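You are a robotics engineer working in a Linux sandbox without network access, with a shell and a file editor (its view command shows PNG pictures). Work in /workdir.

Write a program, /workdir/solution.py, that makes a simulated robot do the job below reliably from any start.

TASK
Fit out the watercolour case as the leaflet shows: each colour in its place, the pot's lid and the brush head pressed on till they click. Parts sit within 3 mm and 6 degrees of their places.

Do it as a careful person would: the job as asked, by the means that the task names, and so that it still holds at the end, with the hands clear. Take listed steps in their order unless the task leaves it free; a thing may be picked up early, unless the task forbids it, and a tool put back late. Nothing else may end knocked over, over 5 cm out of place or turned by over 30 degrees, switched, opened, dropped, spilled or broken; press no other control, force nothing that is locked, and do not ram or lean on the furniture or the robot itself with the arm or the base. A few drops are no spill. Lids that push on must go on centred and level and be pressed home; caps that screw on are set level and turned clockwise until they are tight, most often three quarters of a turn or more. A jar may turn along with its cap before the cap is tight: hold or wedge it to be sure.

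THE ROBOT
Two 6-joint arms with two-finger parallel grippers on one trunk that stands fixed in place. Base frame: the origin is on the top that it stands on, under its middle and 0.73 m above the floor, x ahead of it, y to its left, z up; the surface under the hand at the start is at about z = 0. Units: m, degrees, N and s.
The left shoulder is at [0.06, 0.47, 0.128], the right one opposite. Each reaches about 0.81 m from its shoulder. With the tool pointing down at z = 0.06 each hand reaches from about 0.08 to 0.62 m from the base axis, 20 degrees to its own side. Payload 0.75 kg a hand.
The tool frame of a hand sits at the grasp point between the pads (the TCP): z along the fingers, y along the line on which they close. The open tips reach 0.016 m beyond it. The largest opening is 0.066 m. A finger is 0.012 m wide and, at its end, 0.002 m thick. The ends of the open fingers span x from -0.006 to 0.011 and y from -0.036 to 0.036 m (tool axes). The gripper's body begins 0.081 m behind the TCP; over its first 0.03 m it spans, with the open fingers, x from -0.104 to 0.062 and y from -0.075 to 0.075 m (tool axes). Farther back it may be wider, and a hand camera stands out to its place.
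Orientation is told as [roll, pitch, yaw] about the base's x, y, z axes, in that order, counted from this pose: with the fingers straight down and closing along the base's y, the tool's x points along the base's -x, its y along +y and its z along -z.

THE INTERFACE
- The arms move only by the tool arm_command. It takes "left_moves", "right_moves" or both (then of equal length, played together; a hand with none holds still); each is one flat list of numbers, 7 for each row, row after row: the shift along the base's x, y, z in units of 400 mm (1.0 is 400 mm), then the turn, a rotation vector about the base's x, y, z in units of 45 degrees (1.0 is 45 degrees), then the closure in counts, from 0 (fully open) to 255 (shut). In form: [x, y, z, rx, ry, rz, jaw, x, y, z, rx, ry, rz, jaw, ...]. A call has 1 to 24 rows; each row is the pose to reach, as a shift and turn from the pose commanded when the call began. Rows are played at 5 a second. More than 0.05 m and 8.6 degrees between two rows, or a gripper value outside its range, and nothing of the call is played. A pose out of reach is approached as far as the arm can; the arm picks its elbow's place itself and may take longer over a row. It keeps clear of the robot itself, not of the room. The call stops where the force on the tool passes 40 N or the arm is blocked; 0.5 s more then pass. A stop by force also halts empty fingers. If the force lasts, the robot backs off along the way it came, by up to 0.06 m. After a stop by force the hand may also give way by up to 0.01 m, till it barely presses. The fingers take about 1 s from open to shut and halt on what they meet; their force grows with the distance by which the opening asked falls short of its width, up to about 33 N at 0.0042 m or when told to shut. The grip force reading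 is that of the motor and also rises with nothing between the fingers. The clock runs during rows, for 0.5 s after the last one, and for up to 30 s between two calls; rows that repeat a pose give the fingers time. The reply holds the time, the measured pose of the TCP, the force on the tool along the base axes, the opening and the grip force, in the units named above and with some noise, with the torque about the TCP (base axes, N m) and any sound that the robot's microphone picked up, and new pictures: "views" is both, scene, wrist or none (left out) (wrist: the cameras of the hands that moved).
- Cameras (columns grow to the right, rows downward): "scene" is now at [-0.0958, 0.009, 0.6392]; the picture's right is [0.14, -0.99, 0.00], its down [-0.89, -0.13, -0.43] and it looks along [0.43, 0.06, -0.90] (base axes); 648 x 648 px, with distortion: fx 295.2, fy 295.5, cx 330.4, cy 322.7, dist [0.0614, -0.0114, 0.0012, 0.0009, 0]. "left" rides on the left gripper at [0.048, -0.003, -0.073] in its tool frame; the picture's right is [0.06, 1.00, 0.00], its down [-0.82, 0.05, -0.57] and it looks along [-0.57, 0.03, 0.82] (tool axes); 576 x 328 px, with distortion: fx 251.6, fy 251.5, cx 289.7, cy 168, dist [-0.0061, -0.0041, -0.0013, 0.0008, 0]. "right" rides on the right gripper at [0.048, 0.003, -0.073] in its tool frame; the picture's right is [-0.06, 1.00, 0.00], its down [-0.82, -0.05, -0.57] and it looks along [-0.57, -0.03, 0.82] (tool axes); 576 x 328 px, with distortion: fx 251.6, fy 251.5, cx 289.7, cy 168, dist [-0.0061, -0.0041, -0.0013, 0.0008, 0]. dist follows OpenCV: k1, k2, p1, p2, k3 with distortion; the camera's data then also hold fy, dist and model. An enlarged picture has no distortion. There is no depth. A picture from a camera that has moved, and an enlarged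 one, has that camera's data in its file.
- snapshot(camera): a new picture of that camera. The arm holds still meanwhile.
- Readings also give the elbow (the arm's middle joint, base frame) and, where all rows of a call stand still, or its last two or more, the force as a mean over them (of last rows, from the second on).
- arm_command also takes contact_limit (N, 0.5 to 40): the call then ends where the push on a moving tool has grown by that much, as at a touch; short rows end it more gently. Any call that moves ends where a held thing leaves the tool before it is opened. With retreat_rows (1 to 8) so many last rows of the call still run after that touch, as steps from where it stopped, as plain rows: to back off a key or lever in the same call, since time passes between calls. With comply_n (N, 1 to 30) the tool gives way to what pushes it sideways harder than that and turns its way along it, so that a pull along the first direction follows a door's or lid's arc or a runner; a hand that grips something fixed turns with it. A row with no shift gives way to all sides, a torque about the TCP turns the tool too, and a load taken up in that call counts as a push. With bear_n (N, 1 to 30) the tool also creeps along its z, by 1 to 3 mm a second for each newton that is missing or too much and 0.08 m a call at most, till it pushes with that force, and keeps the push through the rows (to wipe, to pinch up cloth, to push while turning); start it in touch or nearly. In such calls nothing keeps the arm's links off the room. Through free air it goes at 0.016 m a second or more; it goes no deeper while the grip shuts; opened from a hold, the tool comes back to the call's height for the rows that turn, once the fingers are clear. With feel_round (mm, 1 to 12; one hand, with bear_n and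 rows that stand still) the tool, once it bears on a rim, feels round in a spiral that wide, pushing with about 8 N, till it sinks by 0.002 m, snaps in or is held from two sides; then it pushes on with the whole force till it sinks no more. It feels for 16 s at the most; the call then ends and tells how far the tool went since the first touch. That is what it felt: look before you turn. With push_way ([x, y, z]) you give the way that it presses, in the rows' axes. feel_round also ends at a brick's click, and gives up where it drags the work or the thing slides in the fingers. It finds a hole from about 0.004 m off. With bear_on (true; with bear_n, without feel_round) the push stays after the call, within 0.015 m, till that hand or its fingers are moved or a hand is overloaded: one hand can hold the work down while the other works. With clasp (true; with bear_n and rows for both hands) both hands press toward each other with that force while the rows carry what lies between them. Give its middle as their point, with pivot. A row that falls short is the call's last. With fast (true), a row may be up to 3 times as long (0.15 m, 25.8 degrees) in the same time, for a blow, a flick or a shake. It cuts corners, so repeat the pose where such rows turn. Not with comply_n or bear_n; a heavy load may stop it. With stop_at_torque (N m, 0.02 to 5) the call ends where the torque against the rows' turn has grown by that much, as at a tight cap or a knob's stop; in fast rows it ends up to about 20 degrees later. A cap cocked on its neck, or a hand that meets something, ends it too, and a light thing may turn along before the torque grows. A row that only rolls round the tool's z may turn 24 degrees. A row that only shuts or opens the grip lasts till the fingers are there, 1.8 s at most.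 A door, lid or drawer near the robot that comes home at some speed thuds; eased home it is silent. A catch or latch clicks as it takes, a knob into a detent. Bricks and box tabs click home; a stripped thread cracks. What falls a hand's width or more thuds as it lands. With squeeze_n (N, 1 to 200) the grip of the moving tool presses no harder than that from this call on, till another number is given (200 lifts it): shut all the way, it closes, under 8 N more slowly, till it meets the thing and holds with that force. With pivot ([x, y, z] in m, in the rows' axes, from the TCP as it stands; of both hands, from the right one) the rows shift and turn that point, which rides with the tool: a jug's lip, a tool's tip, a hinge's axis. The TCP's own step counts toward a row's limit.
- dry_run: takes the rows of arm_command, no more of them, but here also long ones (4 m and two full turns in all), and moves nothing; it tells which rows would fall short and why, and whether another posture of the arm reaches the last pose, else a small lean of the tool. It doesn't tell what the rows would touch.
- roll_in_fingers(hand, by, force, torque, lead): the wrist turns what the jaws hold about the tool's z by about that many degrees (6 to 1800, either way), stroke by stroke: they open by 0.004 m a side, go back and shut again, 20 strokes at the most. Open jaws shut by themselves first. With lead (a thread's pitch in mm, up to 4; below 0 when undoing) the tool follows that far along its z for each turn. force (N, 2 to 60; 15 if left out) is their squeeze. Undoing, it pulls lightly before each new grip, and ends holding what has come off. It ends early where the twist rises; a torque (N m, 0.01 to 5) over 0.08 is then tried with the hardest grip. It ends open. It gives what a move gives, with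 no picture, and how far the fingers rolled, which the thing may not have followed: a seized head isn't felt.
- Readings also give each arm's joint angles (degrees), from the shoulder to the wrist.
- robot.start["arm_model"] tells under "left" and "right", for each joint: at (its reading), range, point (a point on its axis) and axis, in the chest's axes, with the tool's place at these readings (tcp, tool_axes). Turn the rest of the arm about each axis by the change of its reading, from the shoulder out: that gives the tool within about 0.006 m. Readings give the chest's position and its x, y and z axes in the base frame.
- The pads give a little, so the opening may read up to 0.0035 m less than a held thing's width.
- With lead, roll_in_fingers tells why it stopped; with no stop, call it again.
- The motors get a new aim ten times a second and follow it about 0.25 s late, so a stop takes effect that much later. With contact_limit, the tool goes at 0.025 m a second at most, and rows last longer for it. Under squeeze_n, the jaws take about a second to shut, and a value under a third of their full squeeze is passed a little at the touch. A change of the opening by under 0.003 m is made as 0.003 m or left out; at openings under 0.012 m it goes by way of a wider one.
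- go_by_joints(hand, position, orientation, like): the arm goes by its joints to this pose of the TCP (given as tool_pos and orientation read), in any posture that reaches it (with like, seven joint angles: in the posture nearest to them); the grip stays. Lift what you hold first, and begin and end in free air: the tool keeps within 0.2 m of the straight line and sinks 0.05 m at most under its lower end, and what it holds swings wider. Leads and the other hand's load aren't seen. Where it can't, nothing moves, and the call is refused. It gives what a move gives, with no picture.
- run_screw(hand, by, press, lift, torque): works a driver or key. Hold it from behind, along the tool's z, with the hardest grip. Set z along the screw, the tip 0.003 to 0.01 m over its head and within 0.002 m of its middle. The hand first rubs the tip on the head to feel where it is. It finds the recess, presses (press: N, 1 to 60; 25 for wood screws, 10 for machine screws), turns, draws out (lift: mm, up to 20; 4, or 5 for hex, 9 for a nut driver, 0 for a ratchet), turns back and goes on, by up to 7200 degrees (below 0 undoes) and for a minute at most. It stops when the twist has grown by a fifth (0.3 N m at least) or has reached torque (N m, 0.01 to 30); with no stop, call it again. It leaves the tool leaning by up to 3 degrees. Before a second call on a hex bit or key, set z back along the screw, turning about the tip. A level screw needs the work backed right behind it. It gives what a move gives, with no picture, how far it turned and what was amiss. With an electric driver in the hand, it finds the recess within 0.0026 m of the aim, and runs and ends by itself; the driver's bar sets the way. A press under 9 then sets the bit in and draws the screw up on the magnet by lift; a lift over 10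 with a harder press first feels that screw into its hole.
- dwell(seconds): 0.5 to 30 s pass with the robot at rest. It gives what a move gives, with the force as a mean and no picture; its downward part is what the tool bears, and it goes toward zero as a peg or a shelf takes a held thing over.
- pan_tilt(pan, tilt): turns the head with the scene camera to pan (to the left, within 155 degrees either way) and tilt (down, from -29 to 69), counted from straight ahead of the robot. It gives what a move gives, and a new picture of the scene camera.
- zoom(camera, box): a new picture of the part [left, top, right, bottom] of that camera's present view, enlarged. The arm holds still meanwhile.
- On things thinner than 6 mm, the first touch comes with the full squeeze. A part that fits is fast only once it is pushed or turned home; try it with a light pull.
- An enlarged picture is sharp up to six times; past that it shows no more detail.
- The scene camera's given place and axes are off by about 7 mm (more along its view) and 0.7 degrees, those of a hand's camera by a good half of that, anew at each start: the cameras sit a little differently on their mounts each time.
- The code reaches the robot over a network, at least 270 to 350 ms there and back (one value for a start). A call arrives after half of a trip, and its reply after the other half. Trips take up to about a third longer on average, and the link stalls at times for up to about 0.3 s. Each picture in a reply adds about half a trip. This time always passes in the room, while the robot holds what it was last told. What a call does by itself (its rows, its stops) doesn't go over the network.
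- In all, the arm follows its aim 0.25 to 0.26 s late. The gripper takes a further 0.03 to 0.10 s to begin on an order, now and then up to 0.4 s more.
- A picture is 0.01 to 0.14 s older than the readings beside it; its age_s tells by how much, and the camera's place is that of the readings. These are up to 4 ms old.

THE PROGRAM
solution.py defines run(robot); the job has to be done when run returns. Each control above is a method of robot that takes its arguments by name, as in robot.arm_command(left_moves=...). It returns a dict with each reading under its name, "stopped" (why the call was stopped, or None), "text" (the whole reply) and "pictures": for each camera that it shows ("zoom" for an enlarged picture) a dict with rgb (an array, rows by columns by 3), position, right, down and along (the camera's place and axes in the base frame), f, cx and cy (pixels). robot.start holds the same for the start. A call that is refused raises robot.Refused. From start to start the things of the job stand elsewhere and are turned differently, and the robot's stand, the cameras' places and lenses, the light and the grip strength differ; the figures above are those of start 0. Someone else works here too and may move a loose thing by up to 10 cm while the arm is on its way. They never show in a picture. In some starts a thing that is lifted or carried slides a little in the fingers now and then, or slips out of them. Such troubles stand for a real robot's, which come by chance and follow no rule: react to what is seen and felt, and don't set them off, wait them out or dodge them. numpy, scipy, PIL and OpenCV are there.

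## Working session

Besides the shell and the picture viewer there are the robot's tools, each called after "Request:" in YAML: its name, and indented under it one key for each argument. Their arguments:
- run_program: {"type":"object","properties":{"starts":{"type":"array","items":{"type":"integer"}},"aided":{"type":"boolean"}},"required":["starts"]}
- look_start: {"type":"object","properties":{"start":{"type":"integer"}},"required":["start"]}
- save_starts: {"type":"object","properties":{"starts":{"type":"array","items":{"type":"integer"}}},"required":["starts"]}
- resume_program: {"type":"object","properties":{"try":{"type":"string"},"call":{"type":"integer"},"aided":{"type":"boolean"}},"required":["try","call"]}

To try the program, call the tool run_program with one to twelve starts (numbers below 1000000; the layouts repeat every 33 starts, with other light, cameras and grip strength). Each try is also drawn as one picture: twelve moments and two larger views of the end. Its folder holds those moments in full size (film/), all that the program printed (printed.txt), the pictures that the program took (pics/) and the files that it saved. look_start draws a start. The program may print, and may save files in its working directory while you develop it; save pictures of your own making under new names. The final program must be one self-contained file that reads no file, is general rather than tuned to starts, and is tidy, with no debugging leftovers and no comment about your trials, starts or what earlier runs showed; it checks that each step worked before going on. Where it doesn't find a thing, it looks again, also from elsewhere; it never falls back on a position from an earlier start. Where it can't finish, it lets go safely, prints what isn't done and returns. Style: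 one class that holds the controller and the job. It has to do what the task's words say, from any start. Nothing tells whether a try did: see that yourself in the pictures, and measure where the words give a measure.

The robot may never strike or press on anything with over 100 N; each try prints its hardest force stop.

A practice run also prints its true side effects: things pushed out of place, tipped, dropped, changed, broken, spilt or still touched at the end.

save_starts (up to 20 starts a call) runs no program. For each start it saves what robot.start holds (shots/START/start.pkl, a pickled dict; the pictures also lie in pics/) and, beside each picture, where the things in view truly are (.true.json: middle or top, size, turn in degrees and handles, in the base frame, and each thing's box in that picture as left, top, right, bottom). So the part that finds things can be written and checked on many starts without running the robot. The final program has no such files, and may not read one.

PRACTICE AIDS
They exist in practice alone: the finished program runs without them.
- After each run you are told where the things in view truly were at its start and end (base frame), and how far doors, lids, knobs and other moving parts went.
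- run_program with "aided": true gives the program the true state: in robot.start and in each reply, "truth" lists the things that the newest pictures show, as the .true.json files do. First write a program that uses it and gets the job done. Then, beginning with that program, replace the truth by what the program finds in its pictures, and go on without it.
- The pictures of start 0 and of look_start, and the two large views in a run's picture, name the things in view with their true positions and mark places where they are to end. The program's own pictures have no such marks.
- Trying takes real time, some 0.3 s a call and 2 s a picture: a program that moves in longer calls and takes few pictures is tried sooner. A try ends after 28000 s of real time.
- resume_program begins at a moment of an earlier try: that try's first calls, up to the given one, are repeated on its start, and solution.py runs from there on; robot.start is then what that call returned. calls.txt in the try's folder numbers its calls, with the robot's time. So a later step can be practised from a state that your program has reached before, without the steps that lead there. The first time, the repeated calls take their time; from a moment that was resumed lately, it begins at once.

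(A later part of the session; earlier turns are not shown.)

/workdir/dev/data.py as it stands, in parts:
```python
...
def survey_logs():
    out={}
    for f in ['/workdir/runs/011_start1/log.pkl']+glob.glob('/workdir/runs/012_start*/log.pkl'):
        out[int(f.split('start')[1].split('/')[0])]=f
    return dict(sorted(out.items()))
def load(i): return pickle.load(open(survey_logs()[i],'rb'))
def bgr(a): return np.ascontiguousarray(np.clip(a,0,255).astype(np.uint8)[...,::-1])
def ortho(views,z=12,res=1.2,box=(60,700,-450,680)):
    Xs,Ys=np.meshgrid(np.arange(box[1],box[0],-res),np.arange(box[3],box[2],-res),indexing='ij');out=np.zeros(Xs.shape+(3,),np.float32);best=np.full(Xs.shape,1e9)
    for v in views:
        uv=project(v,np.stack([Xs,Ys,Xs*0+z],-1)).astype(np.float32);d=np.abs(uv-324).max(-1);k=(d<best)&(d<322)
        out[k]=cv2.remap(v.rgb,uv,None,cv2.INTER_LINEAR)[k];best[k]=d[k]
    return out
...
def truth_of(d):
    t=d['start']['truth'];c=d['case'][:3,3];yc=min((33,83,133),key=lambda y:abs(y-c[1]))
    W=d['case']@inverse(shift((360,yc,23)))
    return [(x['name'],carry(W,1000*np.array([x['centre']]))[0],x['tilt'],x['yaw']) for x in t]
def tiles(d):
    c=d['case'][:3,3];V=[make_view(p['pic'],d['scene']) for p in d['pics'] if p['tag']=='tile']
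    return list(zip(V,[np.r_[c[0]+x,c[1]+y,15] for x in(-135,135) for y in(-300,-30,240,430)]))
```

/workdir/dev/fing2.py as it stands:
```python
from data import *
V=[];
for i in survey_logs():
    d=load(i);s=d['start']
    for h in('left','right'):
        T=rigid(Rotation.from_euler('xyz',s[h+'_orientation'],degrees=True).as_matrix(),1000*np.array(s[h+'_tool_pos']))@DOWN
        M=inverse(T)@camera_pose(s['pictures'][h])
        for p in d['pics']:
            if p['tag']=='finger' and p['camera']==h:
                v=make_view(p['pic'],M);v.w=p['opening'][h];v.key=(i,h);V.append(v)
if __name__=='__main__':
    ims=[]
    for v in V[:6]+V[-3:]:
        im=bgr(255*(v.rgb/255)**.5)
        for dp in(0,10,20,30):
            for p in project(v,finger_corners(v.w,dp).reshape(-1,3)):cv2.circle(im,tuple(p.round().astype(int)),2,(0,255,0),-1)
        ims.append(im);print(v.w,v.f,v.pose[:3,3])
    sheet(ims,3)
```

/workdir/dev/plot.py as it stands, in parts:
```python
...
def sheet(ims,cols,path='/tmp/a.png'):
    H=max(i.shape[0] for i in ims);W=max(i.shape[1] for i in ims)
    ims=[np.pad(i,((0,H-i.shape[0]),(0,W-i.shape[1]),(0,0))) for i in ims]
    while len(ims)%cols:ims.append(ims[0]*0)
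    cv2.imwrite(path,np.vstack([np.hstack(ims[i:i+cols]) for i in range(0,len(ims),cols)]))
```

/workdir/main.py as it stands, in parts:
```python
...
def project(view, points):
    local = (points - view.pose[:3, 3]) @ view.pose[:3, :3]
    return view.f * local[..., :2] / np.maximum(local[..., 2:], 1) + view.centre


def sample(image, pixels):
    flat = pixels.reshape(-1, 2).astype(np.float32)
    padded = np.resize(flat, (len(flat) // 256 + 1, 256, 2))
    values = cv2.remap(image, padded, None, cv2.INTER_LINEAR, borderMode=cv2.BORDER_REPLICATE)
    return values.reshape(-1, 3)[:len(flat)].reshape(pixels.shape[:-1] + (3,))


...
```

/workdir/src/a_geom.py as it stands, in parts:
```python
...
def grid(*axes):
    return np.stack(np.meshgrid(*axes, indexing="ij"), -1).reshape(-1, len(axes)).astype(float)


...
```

```bash
cd /workdir && cat src/c_vision.py src/d_gripper.py
```

```text
# ---------------------------------------------------------------- pictures

def camera_pose(picture):
    axes = np.column_stack([picture["right"], picture["down"], picture["along"]])
    return rigid(Rotation.from_matrix(axes).as_matrix(), 1000 * np.array(picture["position"]))


def make_view(picture, pose):
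    rgb = np.asarray(picture["rgb"], np.float32)
    return SimpleNamespace(rgb=rgb, smooth=cv2.GaussianBlur(rgb, (0, 0), 0.7), pose=pose,
                           f=picture["f"], centre=np.array([picture["cx"], picture["cy"]]),
                           free=np.ones(rgb.shape[:2], np.uint8))


def project(view, points):
    local = (points - view.pose[:3, 3]) @ view.pose[:3, :3]
    return view.f * local[..., :2] / np.maximum(local[..., 2:], 1) + view.centre


def sample(image, pixels):
    flat = pixels.reshape(-1, 2).astype(np.float32)
    padded = np.resize(flat, (len(flat) // 256 + 1, 256, 2))
    values = cv2.remap(image, padded, None, cv2.INTER_LINEAR, borderMode=cv2.BORDER_REPLICATE)
    return values.reshape(-1, 3)[:len(flat)].reshape(pixels.shape[:-1] + (3,))


def in_sight(view, pixels):
    height, width = view.free.shape
    column, row = np.moveaxis(np.clip(pixels, 0, [width - 1, height - 1]).astype(int), -1, 0)
    inside = (column > 2) & (row > 2) & (column < width - 3) & (row < height - 3)
    return inside & (view.free[row, column] > 0)


def covered(points, eye, things):
    """Which points lie in or behind any of these things."""
    hidden = np.zeros(points.shape[:-1], bool)
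    for thing in things:
        to_thing, half = inverse(thing.pose), thing.shape.half + [0.4, 0.4, -0.3]
        start = spin(to_thing, points) + to_thing[:3, 3]
        way = spin(to_thing, eye - points) + 1e-9
        ends = (-half - start) / way, (half - start) / way
        enter, leave = np.minimum(*ends).max(-1), np.maximum(*ends).min(-1)
        if thing.shape.is_round:
            nearest = -(start * way)[..., :2].sum(-1) / (way[..., :2] ** 2).sum(-1)
            closest = start + way * np.clip(nearest, np.maximum(enter, 0), leave)[..., None]
            leave = np.where(np.hypot(closest[..., 0], closest[..., 1]) < half[0], leave, -1)
        hidden |= np.maximum(enter, 0) < np.minimum(leave, 1)
    return hidden


def visible_edges(view, thing, others):
    """World points, pixels, picture normals, weights and polarities of the edges in sight."""
    eye = view.pose[:3, 3]
    points, directions, weights = outline(thing.shape.edges, (inverse(thing.pose) @ view.pose)[:3, 3])
    points, directions = carry(thing.pose, points), spin(thing.pose, directions)
    pixels = project(view, points)
    tangents = unit(project(view, points + 0.1 * directions) - pixels)
    keep = (weights > 0) & in_sight(view, pixels)
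    keep[keep] = ~covered(points[keep], eye, [other for other in others if other is not thing])
    normals = tangents[:, ::-1] * [-1, 1]
    return SimpleNamespace(points=points[keep], pixels=pixels[keep], normals=normals[keep],
                           weights=weights[keep], polarity=thing.shape.edges[keep, 16],
                           share=weights[keep].sum() / max(weights.sum(), 1e-9))


def seek_edges(view, edges, reach):
    """Offset along its normal (pixels) and strength of the picture's edge nearest to each point."""
    steps = np.arange(-reach - 2, reach + 3)
    normals = edges.normals[:, None, None]
    patch = (edges.pixels[:, None, None] + normals * steps[:, None, None]
             + normals[..., ::-1] * [1, -1] * np.array([-2, -0.7, 0.7, 2])[:, None])
    profile = sample(view.smooth, patch).mean(2)
    change = (profile[:, 2:] - profile[:, :-2]) / 2
    strength = np.sqrt((change ** 2).mean(2))
    before, here, after = strength[:, :-2], strength[:, 1:-1], strength[:, 2:]
    peak = (here >= before) & (here > after)
    peak &= change[:, 1:-1].sum(2) * edges.polarity[:, None] >= 0
    merit = peak * here / (here + 3) * np.exp(-0.5 * (steps[2:-2] / (0.6 * reach)) ** 2)
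    best = np.arange(len(merit)), merit.argmax(1)
    bend = np.minimum(before[best] - 2 * here[best] + after[best], -1e-6)
    offset = steps[2:-2][best[1]] + np.clip(0.5 * (before[best] - after[best]) / bend, -0.5, 0.5)
    return offset, here[best] * peak[best]


def pixels_per_mm(view, place):
    return view.f / max((place - view.pose[:3, 3]) @ view.pose[:3, 2], 1)


def leeway(lengths, degrees, axes=np.eye(4)):
    """Weights of a pose's prior, from the expected errors along and about the given axes."""
    spread = np.r_[np.broadcast_to(lengths, 3), DEG * np.broadcast_to(degrees, 3)]
    return np.kron(np.eye(2), axes[:3, :3].T) / spread[:, None]


def fit(view, priors, others=(), camera=None, reaches=(4, 3, 2, 2)):
    """Moves things, and the camera if it has a prior, till their edges lie on the picture's.

    priors is a list of (thing, leeway); a thing whose leeway is None stays. Each thing gets
    .match, the share of its visible edges that were found, and .share, the share in sight.
    """
    things = [thing for thing, _ in priors]
    loose = [(item, prior, item.pose) for item, prior in [*priors, (view, camera)]
             if prior is not None]
    for reach in reaches:
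        slopes, offsets, weights = [], [], []
        for thing in things:
            edges = visible_edges(view, thing, others)
            offset, strength = seek_edges(view, edges, reach)
            local = (edges.points - view.pose[:3, 3]) @ view.pose[:3, :3]
            pull = np.column_stack([edges.normals, -(edges.normals * local[:, :2]).sum(1) / local[:, 2]])
            pull = spin(view.pose, pull * view.f / local[:, 2:])
            slopes.append(np.hstack([
                np.hstack([pull, np.cross(edges.points - item.pose[:3, 3], pull)])
                * ((item is thing) - (item is view)) for item, _, _ in loose]))
            offsets.append(offset)
            weights.append(edges.weights * strength ** 2 / (strength ** 2 + 2))
        slopes, offsets, weights = np.vstack(slopes), np.hstack(offsets), np.hstack(weights)
        held = np.zeros((slopes.shape[1],) * 2)
        for i, (_, prior, _) in enumerate(loose):
            held[6 * i:6 * i + 6, 6 * i:6 * i + 6] = prior.T @ prior
        drift = np.hstack([gap(item.pose, start) for item, _, start in loose])
        step = np.zeros(len(drift))
        for scale in (0.5 * reach, 0.3 * reach, 0.2 * reach, 0.2 * reach):
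            robust = slopes.T * weights / (1 + ((offsets - slopes @ step) / scale) ** 2)
            step = np.linalg.solve(robust @ slopes + held, robust @ offsets - held @ drift)
        for i, (item, _, _) in enumerate(loose):
            item.pose = nudged(item.pose, step[6 * i:6 * i + 6])
    for thing in things:
        edges = visible_edges(view, thing, others)
        tolerance = 0.6 + 0.12 * pixels_per_mm(view, thing.pose[:3, 3])
        offset, strength = seek_edges(view, edges, 2)
        found = np.exp(-0.5 * (offset / tolerance) ** 2) * strength ** 2 / (strength ** 2 + 1)
        thing.match = found @ edges.weights / (edges.weights.sum() + 1)
        thing.share = edges.share


def edge_maps(view, plane, cells, cell):
    """Edge strength (0 to 1) in eight directions on a square grid of a plane, 2 * cells + 1 wide."""
    fine = max(1, round(cell * pixels_per_mm(view, plane[:3, 3]) / 1.2))
    pitch, width = cell / fine, 2 * cells * fine + 1
    on_plane = np.array([[pitch, 0, -cells * cell], [0, pitch, -cells * cell], [0, 0, 0], [0, 0, 1]])
    lens = np.array([[view.f, 0, view.centre[0]], [0, view.f, view.centre[1]], [0, 0, 1]])
    warp = lens @ (inverse(view.pose) @ plane @ on_plane)[:3]
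    image, free = (cv2.warpPerspective(source, warp, (width, width),
                                       flags=cv2.INTER_LINEAR | cv2.WARP_INVERSE_MAP)
                   for source in (view.smooth, view.free))
    free = cv2.erode(free, np.ones((5, 5), np.uint8))
    dx, dy = cv2.Sobel(image, -1, 1, 0, scale=1 / 8), cv2.Sobel(image, -1, 0, 1, scale=1 / 8)
    mean = np.full((1, 3), 1 / 3, np.float32)
    xx, xy, yy = (cv2.blur(cv2.transform(a, mean), (3, 3)) for a in (dx * dx, dx * dy, dy * dy))
    maps = []
    for angle in np.arange(8) * np.pi / 8:
        cos, sin = float(np.cos(angle)), float(np.sin(angle))
        along = np.maximum(xx * cos ** 2 + 2 * xy * cos * sin + yy * sin ** 2, 0)
        clear = np.maximum(np.sqrt(np.maximum(xx + yy - along, 0)) - 1.3 * np.sqrt(along), 0)
        strength = np.where(free > 0, clear / (clear + 1.5), np.float32(0.2))
        maps.append(cv2.GaussianBlur(strength, (0, 0), 0.45 * fine)[::fine, ::fine])
    return np.array(maps)


def search(view, model, poses, plane, extent, cell, others=(), count=48):
    """Slides each pose within a plane, by up to extent either way, and scores its edges.

    Returns the best score at each shift, the number of the pose that has it, and the shifts.
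    """
    eye = view.pose[:3, 3]
    points, directions, weights = outline(model.edges, (inverse(poses) @ view.pose)[:, :3, 3])
    points, directions = carry(poses, points), spin(poses, directions)
    weights = weights * ~covered(points, eye, others)
    total = np.cumsum(weights + 1e-9, axis=1)
    marks = (np.arange(count) + 0.5) / count * total[:, -1:]
    chosen = np.arange(len(poses))[:, None], (total[:, None] < marks[..., None]).sum(2)
    source = (inverse(plane) @ view.pose)[:3, 3]
    spots = []
    for p in points[chosen], points[chosen] + 0.1 * directions[chosen]:
        ray = carry(inverse(plane), p) - source
        spots.append((source - ray * source[2] / ray[..., 2:])[..., :2] / cell)
    tangent = spots[1] - spots[0]
    sector = np.round(np.arctan2(tangent[..., 1], tangent[..., 0]) * 8 / np.pi).astype(int) % 8
    spot, slide = np.clip(np.round(spots[0]), -250, 250).astype(int), int(np.ceil(extent / cell))
    margin = np.abs(spot).max()
    maps = (1000 * edge_maps(view, plane, slide + margin, cell)).astype(np.uint16)
    span = 2 * slide + 1
    windows = sliding_window_view(maps, (span, span), axis=(1, 2))
    scores = np.array([windows[k, s[:, 1] + margin, s[:, 0] + margin].sum(0, dtype=np.uint16)
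                       for k, s in zip(sector, spot)])
    steps = cell * np.arange(-slide, slide + 1)
    shifts = steps[None, :, None] * plane[:3, 0] + steps[:, None, None] * plane[:3, 1]
    return scores / (1000 * count), shifts


def align(view, thing, extent, yaws=(0,), depths=(0,), others=()):
    """Moves a thing across the line of sight, along it and about its own z to its best match."""
    place = thing.pose[:3, 3]
    ray = unit(place - view.pose[:3, 3])
    across = unit(np.cross(view.pose[:3, 1], ray))
    plane = rigid(np.column_stack([across, np.cross(ray, across), ray]), place)
    poses = all_pairs(shift(np.outer(depths, ray)) @ thing.pose, turn(Z, DEG * np.array(yaws)))
    cell = max(1.2 / pixels_per_mm(view, place), extent / 30)
    scores, shifts = search(view, thing.shape, poses, plane, extent, cell,
                            [other for other in others if other is not thing], 64)
    best = np.unravel_index(scores.argmax(), scores.shape)
    thing.pose = shift(shifts[best[1:]]) @ poses[best[0]]
    return scores[best]


# ---------------------------------------------------------------- the gripper
# The tool frame used here lies between the fingertips: z along the fingers, y across them.

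TIPS = shift((4.4, 0, 16.1))
DOWN = np.diag([-1.0, 1, -1, 1])
FRICTION = DEG * np.array([0.3, 0.55, 0.15, 0.06, 0.06, 0.25])


def finger_corners(opening, depth):
    """Corners of both fingers' cross-sections this far behind the tips."""
    xs = -5 - 0.36 * min(depth, 55), 5 + 0.194 * depth
    ys = opening / 2 - 0.1 + 0.1 * depth, opening / 2 + 1.5 + 0.45 * min(depth, 65)
    return np.array([[[x, side * y, -depth] for x in xs for y in ys] for side in (1, -1)])


def finger_shape(opening):
    """The fingers' edges that the hand camera sees."""
    edges = []
    for tip, root in zip(finger_corners(opening, 0), finger_corners(opening, 28)):
        edges += [line(tip[0], tip[2], 6, (X, X))]
        edges += [line(tip[i], root[i], 12, (X, X)) for i in (0, 2, 3)]
    return shape("fingers", (0, 0, 0), edges)
```

```bash
cd /workdir && cat src/e_job.py src/f_detect.py src/z_run.py solution.py dev/data.py dev/plot.py dev/det1.py dev/det2.py dev/det3.py
```

```text
class Interrupted(Exception):
    """A move was stopped, or a thing was not where or how it was expected."""


class Job:
    """The robot's controller and the job."""

    def __init__(self, robot):
        self.robot = robot
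        self.arms = [self.make_arm(name) for name in ("left", "right")]
        self.lenses = dict(robot.start["pictures"])
        self.scene_pose = None
        self.board = self.case = None
        self.things = []

    # ------------------------------------------------------------ moving

    def make_arm(self, name):
        start = self.robot.start
        arm = SimpleNamespace(name=name, jaw=0, sag=np.zeros(6), offsets=np.zeros(6), base=np.eye(4),
                              links=arm_links(start["arm_model"][name], start["chest position"]))
        self.read(arm, start)
        arm.aim = arm.q
        arm.stated_mount = inverse(forward(arm.links, arm.q)) @ camera_pose(start["pictures"][name])
        arm.mount = inverse(TIPS) @ arm.stated_mount
        return arm

    def read(self, arm, reply):
        rotation = Rotation.from_euler("xyz", reply[arm.name + "_orientation"], degrees=True)
        pose = rigid(rotation.as_matrix(), 1000 * np.array(reply[arm.name + "_tool_pos"])) @ DOWN
        arm.q = backward(arm.links, pose)
        arm.opening = 1000 * reply[arm.name + "_width"]
        arm.force = np.array(reply.get(arm.name + "_mean force", reply[arm.name + "_contact_force"]))

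    def tool(self, arm, q=None):
        """Where the tool truly is, by the calibration, when the joints read q."""
        return arm.base @ forward(arm.links, (arm.q if q is None else q) + arm.offsets) @ TIPS

    def joints(self, arm, tool):
        return backward(arm.links, inverse(arm.base) @ tool @ inverse(TIPS)) - arm.offsets

    def play(self, arm, aims, **options):
        """Plays these joint aims as rows, in as many calls as needed."""
        for first in range(0, len(aims), 24):
            part = aims[first:first + 24]
            start = forward(arm.links, arm.aim)
            rows = [[*(gap(pose, start) / np.repeat([400, 45 * DEG], 3)), arm.jaw]
                    for pose in forward(arm.links, part)]
            reply = self.robot.arm_command(**{arm.name + "_moves": np.ravel(rows).tolist()},
                                           views="none", **options)
            self.read(arm, reply)
            arm.aim = part[-1]
            if reply["stopped"]:
                arm.aim, arm.sag = arm.q, np.zeros(6)
                raise Interrupted(reply["stopped"])
        return reply

    def move(self, arm, path, pace=45, **options):
        """Moves through these joint angles at pace mm a row, allowing for sag and friction."""
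        path = np.vstack([arm.q, path])
        heading = np.clip((path[-1] - path[-2]) / (0.08 * DEG), -1, 1)
        heading = np.where(np.abs(heading) < 0.4, 0, heading)
        aims = [arm.aim]
        for goal in path[1:] + arm.sag + FRICTION * heading:
            poses = forward(arm.links, np.linspace(aims[-1], goal, 9))
            steps = np.array([gap(a, b) for a, b in zip(poses, poses[1:])]).reshape(8, 2, 3)
            count = int(8 * (np.linalg.norm(steps, axis=2) / [pace, 8 * DEG]).max()) + 1
            aims += list(np.linspace(aims[-1], goal, count + 1)[1:])
        reply = self.play(arm, np.array(aims[1:] + aims[-1:]), **options)
        lag = arm.aim - arm.q
        arm.sag = np.where(np.abs(heading) == 1, lag - FRICTION * heading,
                           np.clip(arm.sag, lag - FRICTION, lag + FRICTION))
        return reply

    def park(self, arm):
        """Takes the arm out of the scene camera's view, and anchors its commanded pose anew."""
        side = np.sign(arm.links.shoulder[1])
        pose = shift(arm.links.shoulder + [230, 110 * side, 130]) @ turn(Z, 25 * DEG * side) @ DOWN
        self.move(arm, backward(arm.links, pose))
        self.read(arm, self.robot.go_by_joints(hand=arm.name, position=(pose[:3, 3] / 1000).tolist(),
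                                               orientation=[0, 0, float(25 * side)]))
        arm.aim = backward(arm.links, pose)
        arm.sag = arm.aim - arm.q

    # ------------------------------------------------------------ looking

    def zoom(self, camera, pose, points):
        """An enlarged picture from the camera, which stands at pose, that takes in these points."""
        lens = self.lenses[camera]
        size = np.array(lens["rgb"].shape[1::-1])
        local = carry(inverse(pose), points)
        local[:, 2] = np.maximum(local[:, 2], 0.5 * np.abs(local[:, :2]).max(1))
        matrix = np.array([[lens["f"], 0, lens["cx"]], [0, lens["f"], lens["cy"]], [0, 0, 1]])
        pixels = cv2.projectPoints(local, np.zeros(3), np.zeros(3), matrix,
                                   np.array(lens.get("dist", np.zeros(5))))[0][:, 0]
        low, high = np.clip(pixels.min(0), 0, size), np.clip(pixels.max(0), 0, size)
        half = size / 2 * max(((high - low) / size).max(), 1 / 6)
        middle = np.clip((low + high) / 2, half, size - half)
        box = np.r_[middle - half, middle + half].round().astype(int).tolist()
        return self.robot.zoom(camera=camera, box=box)["pictures"]["zoom"]

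    def scene_view(self, centre, half):
        corners = centre + grid((-1, 1), (-1, 1), (-1, 1)) * half
        return make_view(self.zoom("scene", self.scene_pose, corners), self.scene_pose)

    def hand_view(self, arm, points):
        picture = self.zoom(arm.name, self.tool(arm) @ arm.mount, points)
        arm.q = backward(arm.links, camera_pose(picture) @ inverse(arm.stated_mount))
        view = make_view(picture, self.tool(arm) @ arm.mount)
        sections = np.hstack([finger_corners(arm.opening, depth) for depth in (0, 70)])
        for finger in carry(self.tool(arm), sections):
            hull = cv2.convexHull(project(view, finger).round().astype(np.int32))
            cv2.fillConvexPoly(view.free, hull, 0)
        view.free = cv2.erode(view.free, np.ones((9, 9), np.uint8))
        return view

    def find_case(self):
        """Finds the case and its board, and calibrates the scene camera on them."""
        self.scene_pose = camera_pose(self.robot.pan_tilt(pan=8, tilt=58)["pictures"]["scene"])
        middle = np.array([380, 60, 23.0])
        view = self.scene_view(middle, (220, 330, 0))
        poses = shift(middle) @ turn(Z, DEG * np.arange(-30, 31, 2))
        scores, shifts = search(view, CASE, poses, shift(middle), 200, 2.5, count=64)
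        best = np.unravel_index(scores.argmax(), scores.shape)
        case = self.case = SimpleNamespace(shape=CASE, pose=shift(shifts[best[1:]]) @ poses[best[0]])
        level = leeway((50, 50, 0.01), (0.01, 0.01, 10))
        for half, lengths, degrees in (((170, 420, 0), 10, 1), ((105, 145, 12), 1, 0.05)):
            view = self.scene_view(case.pose[:3, 3], half)
            fit(view, [(case, level)], camera=leeway(lengths, degrees), reaches=(5, 4, 3, 2))
            if self.board is None:
                self.board = SimpleNamespace(shape=BOARD, pose=case.pose @ shift((0, 0, -17)))
                fit(view, [(case, level), (self.board, level)], camera=leeway(lengths, degrees),
                    reaches=(5, 4, 3, 2, 2))
            self.scene_pose = view.pose
        self.things = [self.board, case]
        return case.match > 0.5


    # ------------------------------------------------------------ finding parts

    def ground(self, points, margin=0.0):
        """Height of the table, the board or the case under these points."""
        height = np.zeros(points.shape[:-1])
        for thing in self.board, self.case:
            local = spin(inverse(thing.pose), points - thing.pose[:3, 3])
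            over = (np.abs(local[..., :2]) < thing.shape.half[:2] + margin).all(-1)
            height[over] = thing.pose[2, 3] + thing.shape.half[2]
        return height

    def settle(self, view, thing):
        """Slides a thing along its line of sight to where it rests best; returns the misfit."""
        place = thing.pose[:3, 3]
        ray = place - view.pose[:3, 3]
        hull = spin(thing.pose, thing.shape.hull)
        lows = np.arange(0, 35.0)
        places = place + np.outer((lows - hull[:, 2].min() - place[2]) / ray[2], ray)
        points = places[:, None] + hull
        sunk = (self.ground(points, -2) - points[..., 2]).max(1).clip(0)
        if lies_flat(thing.pose):
            misfit = sunk + (lows - self.ground(places, 1)).clip(0)
        else:
            clear = points[..., 2] - self.ground(points, 2)
            lowest = np.argmin(hull[:, 2])
            beyond = hull[:, :2] @ unit(hull[lowest, :2]) < 1.5
            misfit = sunk + clear.min(1).clip(0) + 0.3 * clear[:, beyond].min(1).clip(0)
        thing.pose = rigid(thing.pose[:3, :3], places[misfit.argmin()])
        return misfit.min()

    def candidates(self, view, model, centre, extent, others):
        """Rough poses at which the picture may show this model, the likeliest first."""
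        cell = 3.0 if model is CARRIER else 2.0
        poses = attitudes(model, cell)
        flat = lies_flat(poses)
        blocks = int(np.ceil(extent * max(model.half[2], 7) / view.pose[2, 3] / cell / 0.9))
        found = []
        for offset in grid(*[(np.arange(blocks) * 2 + 1 - blocks) * extent / blocks] * 2):
            middle = np.r_[centre[:2] + offset, 8 + model.half[2]]
            scores, shifts = search(view, model, shift(middle) @ poses, shift(middle),
                                    extent / blocks + cell, cell, others)
            for group in np.flatnonzero(flat), np.flatnonzero(~flat):
                if len(group):
                    best = scores[group].max(0)
                    peaks = (best == cv2.dilate(best, np.ones((7, 7)))) & (best > 0.3)
                    found += [(best[i, j], shift(middle + shifts[i, j])
                               @ poses[group[scores[group, i, j].argmax()]])
                              for i, j in np.argwhere(peaks)]
        return sorted(found, key=lambda entry: -entry[0])

    def examine(self, view, model, pose, others):
        """Refines a rough pose, and rates (.score) how well the picture shows the model there."""
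        thing = SimpleNamespace(shape=model, pose=pose)
        prior = leeway((5, 5, 0.3), (0.5, 0.5, 10)) if lies_flat(pose) else leeway((5, 5, 1), 10)
        scale = pixels_per_mm(view, pose[:3, 3])
        self.settle(view, thing)
        align(view, thing, 2.5, others=others)
        fit(view, [(thing, prior)], others, reaches=(round(1.5 + scale), 3, 2))
        misfit = self.settle(view, thing)
        fit(view, [(thing, prior)], others, reaches=(2, 2))
        thing.misfit = misfit
        thing.score = thing.match - 0.03 * misfit
        return thing

def run(robot):
    Job(robot).run()
import sys,pickle
sys.path.insert(0,'/workdir')
from main import *
np.set_printoptions(precision=2,suppress=True,linewidth=170)
class Dev(Job):
    pics=[]
    def zoom(s,camera,pose,points):
        p=super().zoom(camera,pose,points);s.pics.append(dict(camera=camera,pic=p,tag=s.tag,opening={a.name:a.opening for a in s.arms}));return p
def run(robot):
    J=Dev(robot);J.tag='case'
    for a in J.arms:J.park(a)
    print(J.find_case(),J.case.match,J.board.match,J.case.pose[:3,3],gap(J.board.pose,J.case.pose))
    J.tag='tile';c=J.case.pose[:3,3]
    for x in(-135,135):
        for y in(-300,-30,240,430):J.scene_view(np.r_[c[0]+x,c[1]+y,15],(165,165,0))
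    for a in J.arms:
        side=np.sign(a.links.shoulder[1])
        J.tag='finger'
        P=shift([300,c[1]+side*230,190])@turn(Z,-side*40*DEG)@DOWN
        J.move(a,J.joints(a,P))
        for jaw in(0,128,225):
            a.jaw=jaw;J.play(a,np.array([a.aim]*3))
            J.hand_view(a,carry(J.tool(a),np.array([[0,y*(a.opening/2+12),z] for y in(-1,1) for z in(30,-25)])))
        a.jaw=0
        J.park(a)
    pickle.dump(dict(start=robot.start,pics=J.pics,case=J.case.pose,scene=J.scene_pose,board=J.board.pose),open('log.pkl','wb'))
import sys,pickle,glob
sys.path.insert(0,'/workdir');sys.path.insert(0,'/workdir/dev')
from main import *
from plot import *
np.set_printoptions(precision=2,suppress=True,linewidth=170)
def survey_logs():
    out={}
    for f in ['/workdir/runs/011_start1/log.pkl']+glob.glob('/workdir/runs/012_start*/log.pkl'):
        out[int(f.split('start')[1].split('/')[0])]=f
    return dict(sorted(out.items()))
def load(i): return pickle.load(open(survey_logs()[i],'rb'))
def bgr(a): return np.ascontiguousarray(np.clip(a,0,255).astype(np.uint8)[...,::-1])
def ortho(views,z=12,res=1.2,box=(60,700,-450,680)):
    Xs,Ys=np.meshgrid(np.arange(box[1],box[0],-res),np.arange(box[3],box[2],-res),indexing='ij');out=np.zeros(Xs.shape+(3,),np.float32);best=np.full(Xs.shape,1e9)
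    for v in views:
        uv=project(v,np.stack([Xs,Ys,Xs*0+z],-1)).astype(np.float32);d=np.abs(uv-324).max(-1);k=(d<best)&(d<322)
        out[k]=cv2.remap(v.rgb,uv,None,cv2.INTER_LINEAR)[k];best[k]=d[k]
    return out
def overlay(v,things,others=(),sc=1,im=None,col=(0,255,0)):
    if im is None: im=cv2.resize(bgr(v.rgb),None,fx=sc,fy=sc,interpolation=cv2.INTER_CUBIC)
    for t in things:
        e=visible_edges(v,t,others)
        for p,w in zip(e.pixels,e.weights):
            if w>0.25:cv2.circle(im,tuple(int(x) for x in np.round(((p+.5)*sc-.5)*16)),10,col,-1,cv2.LINE_AA,4)
    return im
def job_for(d):
    J=Job(SimpleNamespace(start=d['start']));J.scene_pose=d['scene']
    J.case=SimpleNamespace(shape=CASE,pose=d['case']);J.board=SimpleNamespace(shape=BOARD,pose=d['board']);J.things=[J.board,J.case]
    return J
def truth_of(d):
    t=d['start']['truth'];c=d['case'][:3,3];yc=min((33,83,133),key=lambda y:abs(y-c[1]))
    W=d['case']@inverse(shift((360,yc,23)))
    return [(x['name'],carry(W,1000*np.array([x['centre']]))[0],x['tilt'],x['yaw']) for x in t]
def tiles(d):
    c=d['case'][:3,3];V=[make_view(p['pic'],d['scene']) for p in d['pics'] if p['tag']=='tile']
    return list(zip(V,[np.r_[c[0]+x,c[1]+y,15] for x in(-135,135) for y in(-300,-30,240,430)]))
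import numpy as np,cv2
COL=[(200,0,0),(0,150,0),(0,0,220),(200,120,0),(150,0,150),(0,150,150),(0,0,0)]
def plot(series,title='',size=(420,300),lines=True,lim=None):
    W,H=size;im=np.full((H,W,3),255,np.uint8)
    xs=np.concatenate([np.asarray(s[0],float) for s in series]);ys=np.concatenate([np.asarray(s[1],float) for s in series])
    x0,x1,y0,y1=lim or (xs.min(),xs.max()+1e-9,ys.min(),ys.max()+1e-9)
    f=lambda x,y:(int(35+(x-x0)/(x1-x0)*(W-45)),int(H-20-(y-y0)/(y1-y0)*(H-40)))
    for t in np.linspace(y0,y1,5):
        cv2.line(im,f(x0,t),f(x1,t),(220,220,220));cv2.putText(im,f'{t:.3g}',(0,f(x0,t)[1]),0,.35,(0,0,0))
    for t in np.linspace(x0,x1,5):
        cv2.line(im,f(t,y0),f(t,y1),(220,220,220));cv2.putText(im,f'{t:.3g}',(f(t,y0)[0]-10,H-5),0,.35,(0,0,0))
    for i,(x,y) in enumerate(series):
        P=[f(a,b) for a,b in zip(x,y)]
        for p in P:cv2.circle(im,p,2,COL[i%7][::-1],-1)
        if lines:cv2.polylines(im,[np.array(P)],False,COL[i%7][::-1])
    cv2.putText(im,title,(40,12),0,.45,(0,0,0));return im
def sheet(ims,cols,path='/tmp/a.png'):
    H=max(i.shape[0] for i in ims);W=max(i.shape[1] for i in ims)
    ims=[np.pad(i,((0,H-i.shape[0]),(0,W-i.shape[1]),(0,0))) for i in ims]
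    while len(ims)%cols:ims.append(ims[0]*0)
    cv2.imwrite(path,np.vstack([np.hstack(ims[i:i+cols]) for i in range(0,len(ims),cols)]))
from data import *
import time
out={}
for i in [int(a) for a in sys.argv[1:]]:
    d=load(i);J=job_for(d);R=[];T={}
    for k,(v,c) in enumerate(tiles(d)):
        for m in(PAN,CARRIER,DISH,BLOCK,POT,LID,HANDLE,HEAD,STAND):
            t0=time.time();C=J.candidates(v,m,c,135,[]);t1=time.time()
            C=[(s,p) for s,p in C if not(p[0,3]-d['case'][0,3]>190 and abs(p[1,3]-d['case'][1,3])<225)]
            for s,p in C[:50 if m is PAN else 5]:
                t=J.examine(v,m,p,J.things);t.coarse=s;t.tile=k;t.name=m.name;t.shape=None;R.append(t)
            T[m.name]=T.get(m.name,0)+np.array([t1-t0,time.time()-t1,len(C)])
    print(i,T);pickle.dump(R,open(f'/tmp/det{i}.pkl','wb'))
from data import *
M={m.name:m for m in(PAN,CARRIER,DISH,BLOCK,POT,LID,HANDLE,HEAD,STAND)}
ims=[];TT={};FF={}
for i in survey_logs():
    d=load(i);R=pickle.load(open(f'/tmp/det{i}.pkl','rb'));tr=truth_of(d);V=tiles(d)
    kind=lambda n:'carrier' if 'carrier' in n else 'pan' if 'pan' in n else n.split()[-1]
    for n,p,tilt,yaw in tr:
        C=[t for t in R if t.name==kind(n) and np.linalg.norm(t.pose[:3,3]-p)<18 and t.share>.7]
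        if not C:print(i,n,'MISSING',tilt);continue
        t=max(C,key=lambda t:t.score);e=t.pose[:3,3]-p;tl=np.degrees(np.arccos(t.pose[2,2]))
        TT.setdefault(kind(n),[]).append([t.coarse,t.match,*e])
        if t.score<.65 or np.abs(e).max()>2 or abs(tl-tilt)>4:print(i,n,'c%.2f m%.2f mis%.1f'%(t.coarse,t.match,t.misfit),e,tilt,round(tl))
    for t in R:
        if t.name in('pan','carrier','dish','block') and t.share>.7 and not any(kind(n)==t.name and np.linalg.norm(t.pose[:3,3]-p)<18 for n,p,_,_ in tr):FF.setdefault(t.name,[]).append((round(t.score,2),round(t.coarse,2),i,*(t.pose[:2,3]-d['case'][:2,3]).round().tolist()))
    print(i,[(n,[round(float(t.score),2) for t in sorted([t for t in R if t.name==n and t.share>.6],key=lambda t:-t.score)[:4]]) for n in('pot','lid','handle','head','stand')])
for k in TT:
    a=np.array(TT[k]);print(k,a.min(0)[:2],np.median(a,0),a.std(0));print([tuple(map(float,x)) for x in sorted(FF[k])[::-1][:8]])
from data import *
ims=[]
for i in (5,9,1,11):
    d=load(i);tr=truth_of(d);V=tiles(d)
    for n,p,tilt,yaw in tr:
        if 'paint' not in n:continue
        v,c=min(V,key=lambda a:np.abs(a[1]-p)[:2].max())
        uv=project(v,p);im=cv2.getRectSubPix(v.rgb,(70,70),tuple(map(float,uv)))
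        im=cv2.resize(bgr(im*1.2),None,fx=2.3,fy=2.3,interpolation=cv2.INTER_CUBIC);cv2.putText(im,f'{n[:6]} {tilt}',(2,12),0,.45,(0,0,255));ims.append(im)
sheet(ims,12)
```

```bash
cd /workdir/dev && cat > o1.py <<'E'
from data import *
ims=[]
for i in [int(a) for a in sys.argv[1:]]:
    d=load(i);V=[v for v,c in tiles(d)]
    c=d['case'][:3,3]
    ims.append(bgr(ortho(V,res=0.7,box=(c[0]-290,c[0]+300,c[1]-470,c[1]+530))))
sheet(ims,1)
E
python3 o1.py 5 9; python3 -c "
import json
d=json.load(open('/workdir/start0/pics/000_scene.true.json'))
print(json.dumps(d)[:1500])"
```

```text
Traceback (most recent call last):
  File "<string>", line 3, in <module>
    d=json.load(open('/workdir/start0/pics/000_scene.true.json'))
                ~~~~^^^^^^^^^^^^^^^^^^^^^^^^^^^^^^^^^^^^^^^^^^^^
FileNotFoundError: [Errno 2] No such file or directory: '/workdir/start0/pics/000_scene.true.json'
```

View /tmp/a.png

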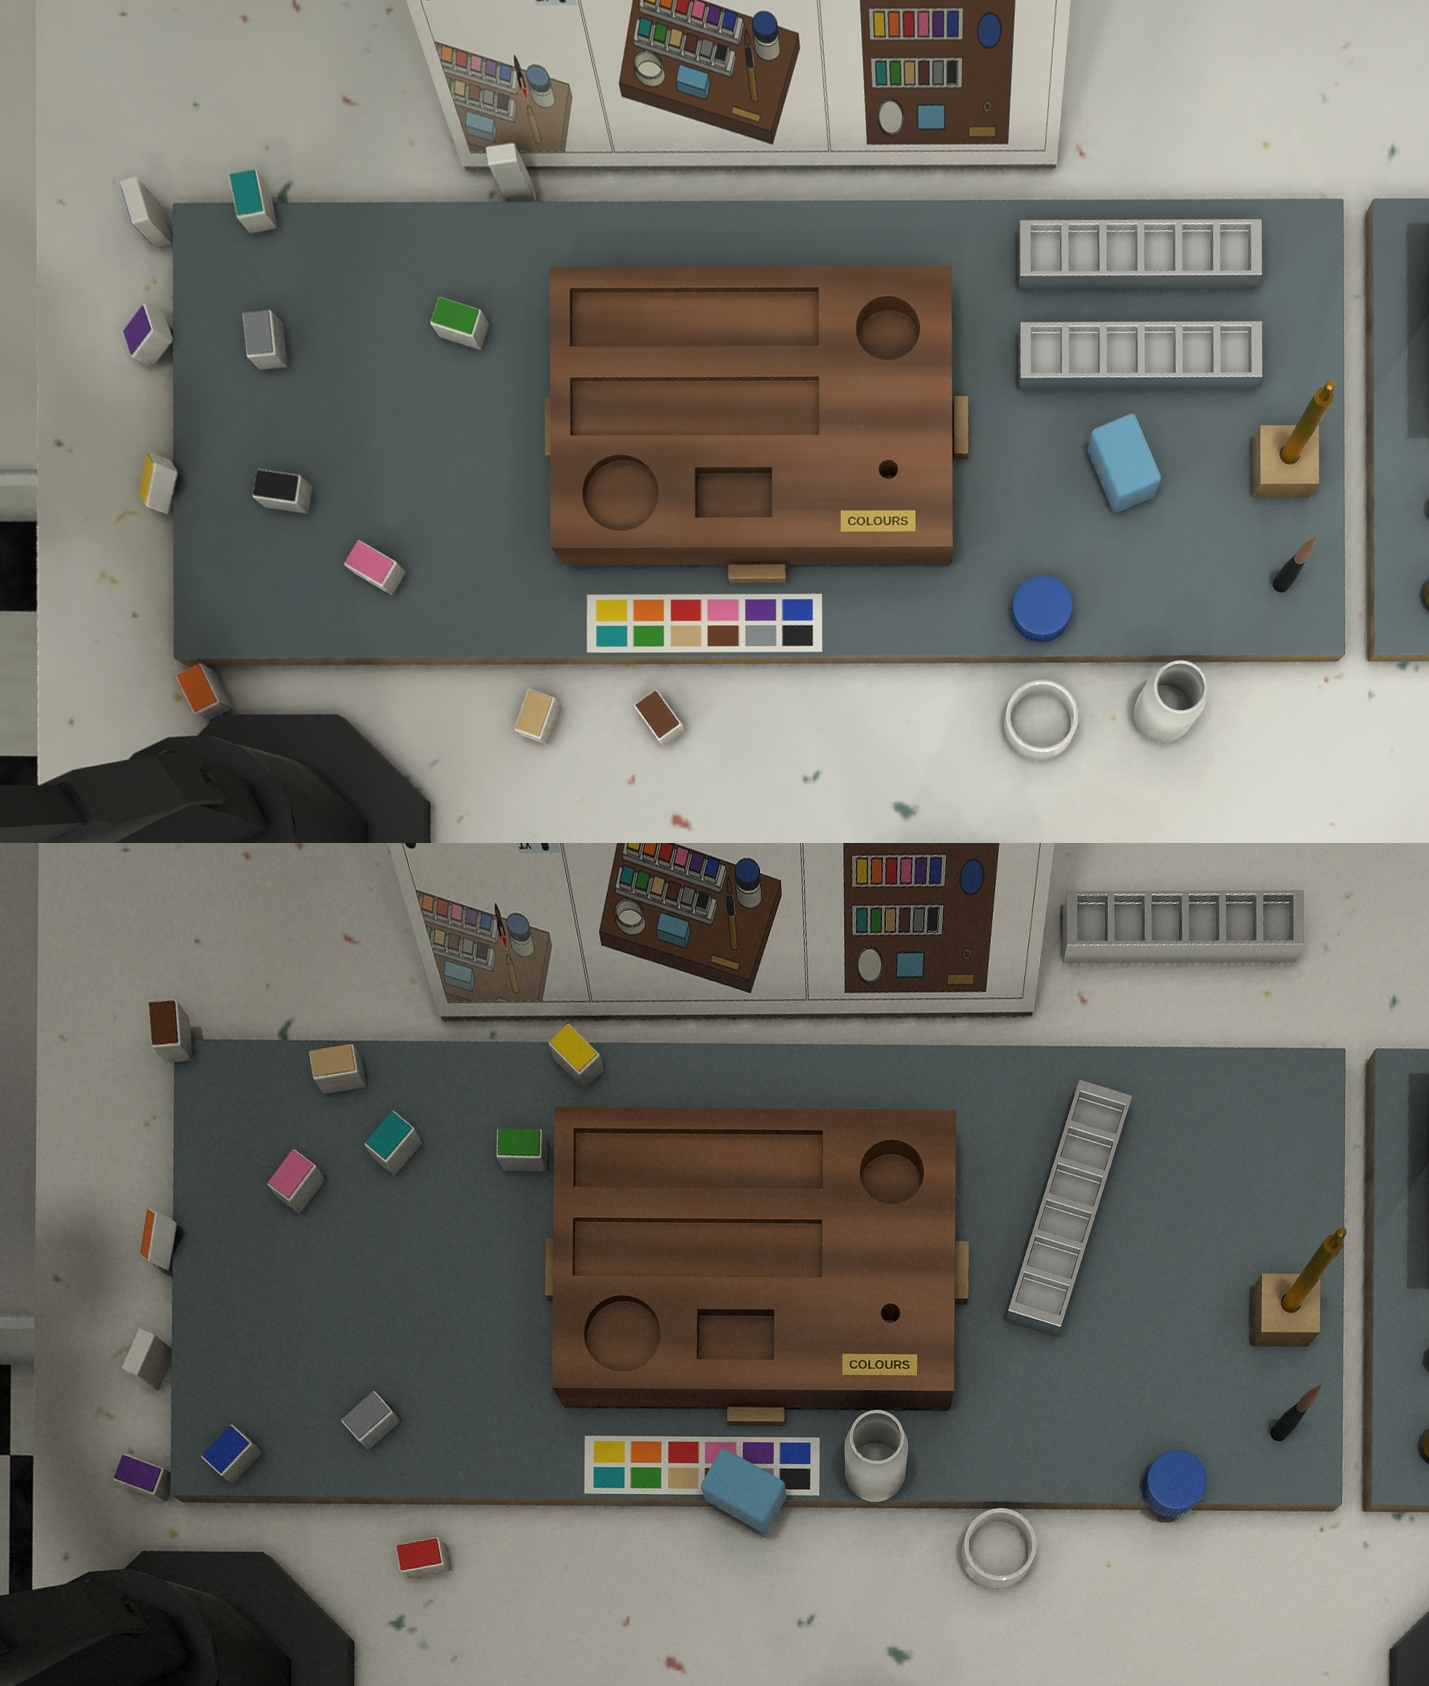

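```bash
cd /workdir/dev && ls /tmp/det*.pkl | wc -l; cat > col1.py <<'E'
from data import *
P={};B=[]
d=load(1);print(d['start']['truth'][0]);print([t['name'] for t in d['start']['truth']])
for i in survey_logs():
    d=load(i);R=pickle.load(open(f'/tmp/det{i}.pkl','rb'));tr=truth_of(d);V=tiles(d);c=d['case'][:3,3]
    def col(p):
        v,_=min(V,key=lambda a:np.abs(a[1]-p)[:2].max());return sample(v.smooth,project(v,p))
    tab=np.array([col(np.array([c[0]+x,c[1]+y,0])) for x,y in grid((-230,-200),np.arange(-300,200,20))])
    brd=np.array([col(np.array([c[0]+x,c[1]+y,12])) for x,y in grid((-130,0,130),np.r_[np.arange(-380,-160,20),np.arange(160,380,20)])])
    cs=np.array([col(np.array([c[0]+x,c[1]+y,34])) for x,y in grid((-80,-25,30,85),np.arange(-120,120,20))])
    w=np.median(tab,0);b=np.median(brd,0);print(i,'table',w,'board',b,b/w,'case',np.median(cs,0)/w)
    for n,p,tilt,yaw in tr:
        if 'paint' not in n or tilt>2:continue
        P.setdefault(n,[]).append(col(p+[0,0,7])/w)
for n in P:
    a=np.array(P[n]);m=np.median(a,0);k=a@m/(m@m);print(n,len(a),m,'k',k.min().round(2),k.max().round(2),'res',np.abs(a-k[:,None]*m).max(0))
E
python3 col1.py
```

```text
12
{'name': 'pan carrier', 'centre': [0.471, -0.199, 0.018], 'size': [0.166, 0.038, 0.012], 'yaw': 82.0, 'tilt': 0, 'foot_top_z': [0.012, 0.024]}
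['pan carrier', 'pan carrier', 'yellow paint pan', 'orange paint pan', 'red paint pan', 'pink paint pan', 'purple paint pan', 'blue paint pan', 'teal paint pan', 'green paint pan', 'beige paint pan', 'brown paint pan', 'grey paint pan', 'black paint pan', 'mixing dish', 'blotting block']
1 table [169.23 172.05 166.66] board [68.5  80.03 81.06] [0.4  0.47 0.49] case [0.53 0.38 0.28]
2 table [201.17 211.25 205.47] board [77.29 91.2  93.35] [0.38 0.43 0.45] case [0.55 0.39 0.29]
3 table [187.61 190.79 194.86] board [74.49 88.81 95.29] [0.4  0.47 0.49] case [0.54 0.38 0.29]
4 table [194.77 196.7  186.98] board [78.64 89.84 89.56] [0.4  0.46 0.48] case [0.55 0.4  0.3 ]
5 table [195.26 194.96 184.03] board [81.34 91.35 89.98] [0.42 0.47 0.49] case [0.56 0.4  0.3 ]
6 table [194.58 195.05 195.91] board [80.04 90.33 93.87] [0.41 0.46 0.48] case [0.56 0.39 0.3 ]
7 table [184.03 186.19 176.57] board [83.91 88.61 88.42] [0.46 0.48 0.5 ] case [0.56 0.4  0.3 ]
8 table [182.31 186.46 182.74] board [75.53 89.03 88.68] [0.41 0.48 0.49] case [0.54 0.38 0.29]
9 table [165.47 163.26 152.94] board [69.28 76.41 75.47] [0.42 0.47 0.49] case [0.55 0.39 0.29]
10 table [169.83 166.69 148.56] board [79.49 86.17 73.22] [0.47 0.52 0.49] case [0.56 0.39 0.29]
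11 table [143.75 149.59 143.64] board [59.42 70.45 71.16] [0.41 0.47 0.5 ] case [0.56 0.4  0.29]
33 table [188.36 182.79 169.78] board [77.83 84.51 81.85] [0.41 0.46 0.48] case [0.55 0.39 0.3 ]
orange paint pan 8 [0.94 0.45 0.14] k 0.74 1.07 res [0.01 0.01 0.04]
red paint pan 10 [0.81 0.21 0.19] k 0.88 1.15 res [0.02 0.03 0.04]
pink paint pan 10 [0.92 0.46 0.65] k 0.93 1.08 res [0.01 0.01 0.01]
purple paint pan 11 [0.41 0.24 0.59] k 0.89 1.33 res [0.01 0.03 0.01]
blue paint pan 11 [0.17 0.29 0.7 ] k 0.87 1.12 res [0.01 0.01 0.01]
teal paint pan 12 [0.14 0.6  0.6 ] k 0.81 1.14 res [0.04 0.01 0.01]
green paint pan 12 [0.23 0.55 0.2 ] k 0.68 1.14 res [0.01 0.01 0.02]
beige paint pan 12 [0.85 0.71 0.52] k 0.89 1.15 res [0.02 0.01 0.02]
brown paint pan 10 [0.41 0.25 0.17] k 0.9 1.3 res [0.02 0.01 0.04]
grey paint pan 11 [0.55 0.57 0.6 ] k 0.87 1.06 res [0.01 0.   0.01]
black paint pan 11 [0.18 0.19 0.19] k 0.64 1.18 res [0. 0. 0.]
yellow paint pan 10 [0.95 0.8  0.1 ] k 0.94 1.17 res [0.01 0.01 0.09]
```

```bash
cd /workdir/dev && ls ../runs; ls ../runs/006*/ ../runs/007*/ | head -30; cat cal1.py; cat fing3.py
```

```text
001_start0
003_start0
004_start0
005_start0
006_start0
007_start0
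008_start0
009_start0
009_start1
009_start2
010_start0
011_start1
012_start10
012_start11
012_start2
012_start3
012_start33
012_start4
012_start5
012_start6
012_start7
012_start8
012_start9
../runs/006_start0/:
calls.txt
film
film.png
log.pkl
pics
printed.txt
solution.py

../runs/007_start0/:
calls.txt
film
film.png
log.pkl
pics
printed.txt
solution.py
import pickle
from vis import *
from scipy.optimize import least_squares
d=pickle.load(open('../runs/006_start0/log.pkl','rb'))
V=pickle.load(open('/tmp/V2.pkl','rb'))
C=pose(None,[0.360,0.083,0.034])
for v in V:v['P'][:3,3]*=1.0054
out={'C':C}
for h in('left','right'):
    K=Kin(d['start'],h)
    W=[v for v in V if v['h']==h and v['m']<0.3]
    Xs=[inv(read(v['e']['r'],h))@v['T'] for v in W]
    X=pose(Rot.from_matrix([a[:3,:3] for a in Xs]).mean().as_matrix(),np.mean([a[:3,3] for a in Xs],0))
    for v in W:v['q']=K.ik(read(v['e']['r'],h),joints(v['e']['r'],h))
    def res(x):
        o=[]
        for v in W:
            E=inv(twist(x[12:])@K.fk(v['q']+x[:6])@X@twist(x[6:12]))@C@v['P']
            o.append(np.r_[E[:3,3]*1000,np.degrees(logr(E[:3,:3]))*4])
        return np.r_[np.ravel(o),x[:12]*5,x[12:15]*50,x[15:]*50]
    s=least_squares(res,np.zeros(18),x_scale=0.01,loss='soft_l1');x=s.x
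    print(np.sqrt((s.fun[:-18].reshape(-1,6)**2).mean(0)),np.degrees(x[:6]).round(2),(x[6:9]*1000).round(1),(x[12:15]*1000).round(1),np.degrees(x[15:]).round(2))
    out[h]=dict(dq=x[:6],X=X@twist(x[6:12]),B=twist(x[12:]))
    print(out[h]['X'].round(4))

T=inv(pose(None,[0.356,0.082,0.034]))@pickle.load(open('scene0.pkl','rb'));T[:3,3]*=1.0054
out['scene']=C@T
pickle.dump(out,open('cal1.pkl','wb'))
from fing2 import *
g0=dict(x0=-3.5,x1=8.5,z=16,dy=1,sy=0.02,t=2,a=.15,b=.15,c=.45,gain=1)
def model(G,w):
    E=[];F=(X,X)
    for s in(1,-1):
        y=w/2*G.gain+G.dy;P=lambda x,yy,d:(x,s*yy,G.z-d)
        E+=[line(P(G.x0,y,0),P(G.x1,y,0),5,F),line(P(G.x0,y,0),P(G.x0-G.a*35,y+G.sy*35,35),12,F),
            line(P(G.x1,y+G.t,0),P(G.x1+G.b*25,y+G.t+G.c*25,25),10,F),line(P(G.x1,y,0),P(G.x1+G.b*25,y+G.sy*25,25),8,F),line(P(G.x1,y,0),P(G.x1,y+G.t,0),1,F)]
    return SimpleNamespace(edges=np.vstack(E),half=np.ones(3),is_round=False)
keys=sorted({v.key for v in V});names=[k for k in g0]
M0={v.key:v.pose for v in V};cam=dict(M0)
G=SimpleNamespace(**g0)
for v in V:
    if v.w>60:
        t=SimpleNamespace(shape=model(G,v.w),pose=shift((0,0,0)))
        align(v,t,9,depths=np.arange(-8,9,2));cam[v.key]=inverse(t.pose)@v.pose
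x=np.r_[[g0[k] for k in names],np.ravel([gap(cam[k],M0[k]) for k in keys])];n=len(names)
from scipy.sparse import lil_matrix
for reach in(10,8,6,4,3,2):
    G=SimpleNamespace(**dict(zip(names,x)));ME=[]
    for v in V:
        i=n+6*keys.index(v.key);v.pose=nudged(M0[v.key],x[i:i+6]);m=model(G,v.w)
        P=m.edges[:,:3];px=project(v,P);tn=unit(project(v,P+.1*m.edges[:,3:6])-px);k=np.where(in_sight(v,px))[0]
        e=SimpleNamespace(pixels=px[k],normals=(tn[:,::-1]*[-1,1])[k],polarity=0*k)
        off,st=seek_edges(v,e,reach);ok=st>1.;ME.append((k[ok],(e.pixels+e.normals*off[:,None])[ok],e.normals[ok]))
    def res(x):
        G=SimpleNamespace(**dict(zip(names,x)));o=[];cache={}
        for v,(k,uv,nr) in zip(V,ME):
            i=n+6*keys.index(v.key);v.pose=nudged(M0[v.key],x[i:i+6])
            if v.w not in cache:cache[v.w]=model(G,v.w).edges[:,:3]
            o.append(((project(v,cache[v.w][k])-uv)*nr).sum(1))
        return np.concatenate(o+[(x[n:].reshape(-1,6)/[2.5,2.5,2.5,.005,.005,.005]).ravel()*.3,[(x[9]-1)*1000]])
    S=lil_matrix((len(res(x)),len(x)));r=0
    for v,(k,_,_) in zip(V,ME):
        i=n+6*keys.index(v.key);S[r:r+len(k),:n]=1;S[r:r+len(k),i:i+6]=1;r+=len(k)
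    for j in range(len(x)-n):S[r+j,n+j]=1
    S[-1,9]=1
    s=least_squares(res,x,loss='soft_l1',f_scale=reach/8,jac_sparsity=S,x_scale='jac',max_nfev=12,tr_options=dict(atol=1e-10,btol=1e-10,maxiter=2000));x=s.x
    print(dict(zip(names,x.round(3).tolist())),np.median(np.abs(s.fun)))
C=x[n:].reshape(-1,6)/[1,1,1,DEG,DEG,DEG];print(C.mean(0),C.std(0));print(C[:8])
ims=[]
for v in V[:6]+V[-3:]:
    im=bgr(255*(v.rgb/255)**.5)
    for p in project(v,model(G,v.w).edges[:,:3]):cv2.circle(im,tuple(p.round().astype(int)),1,(0,255,0),-1)
    ims.append(im)
sheet(ims,3)
```

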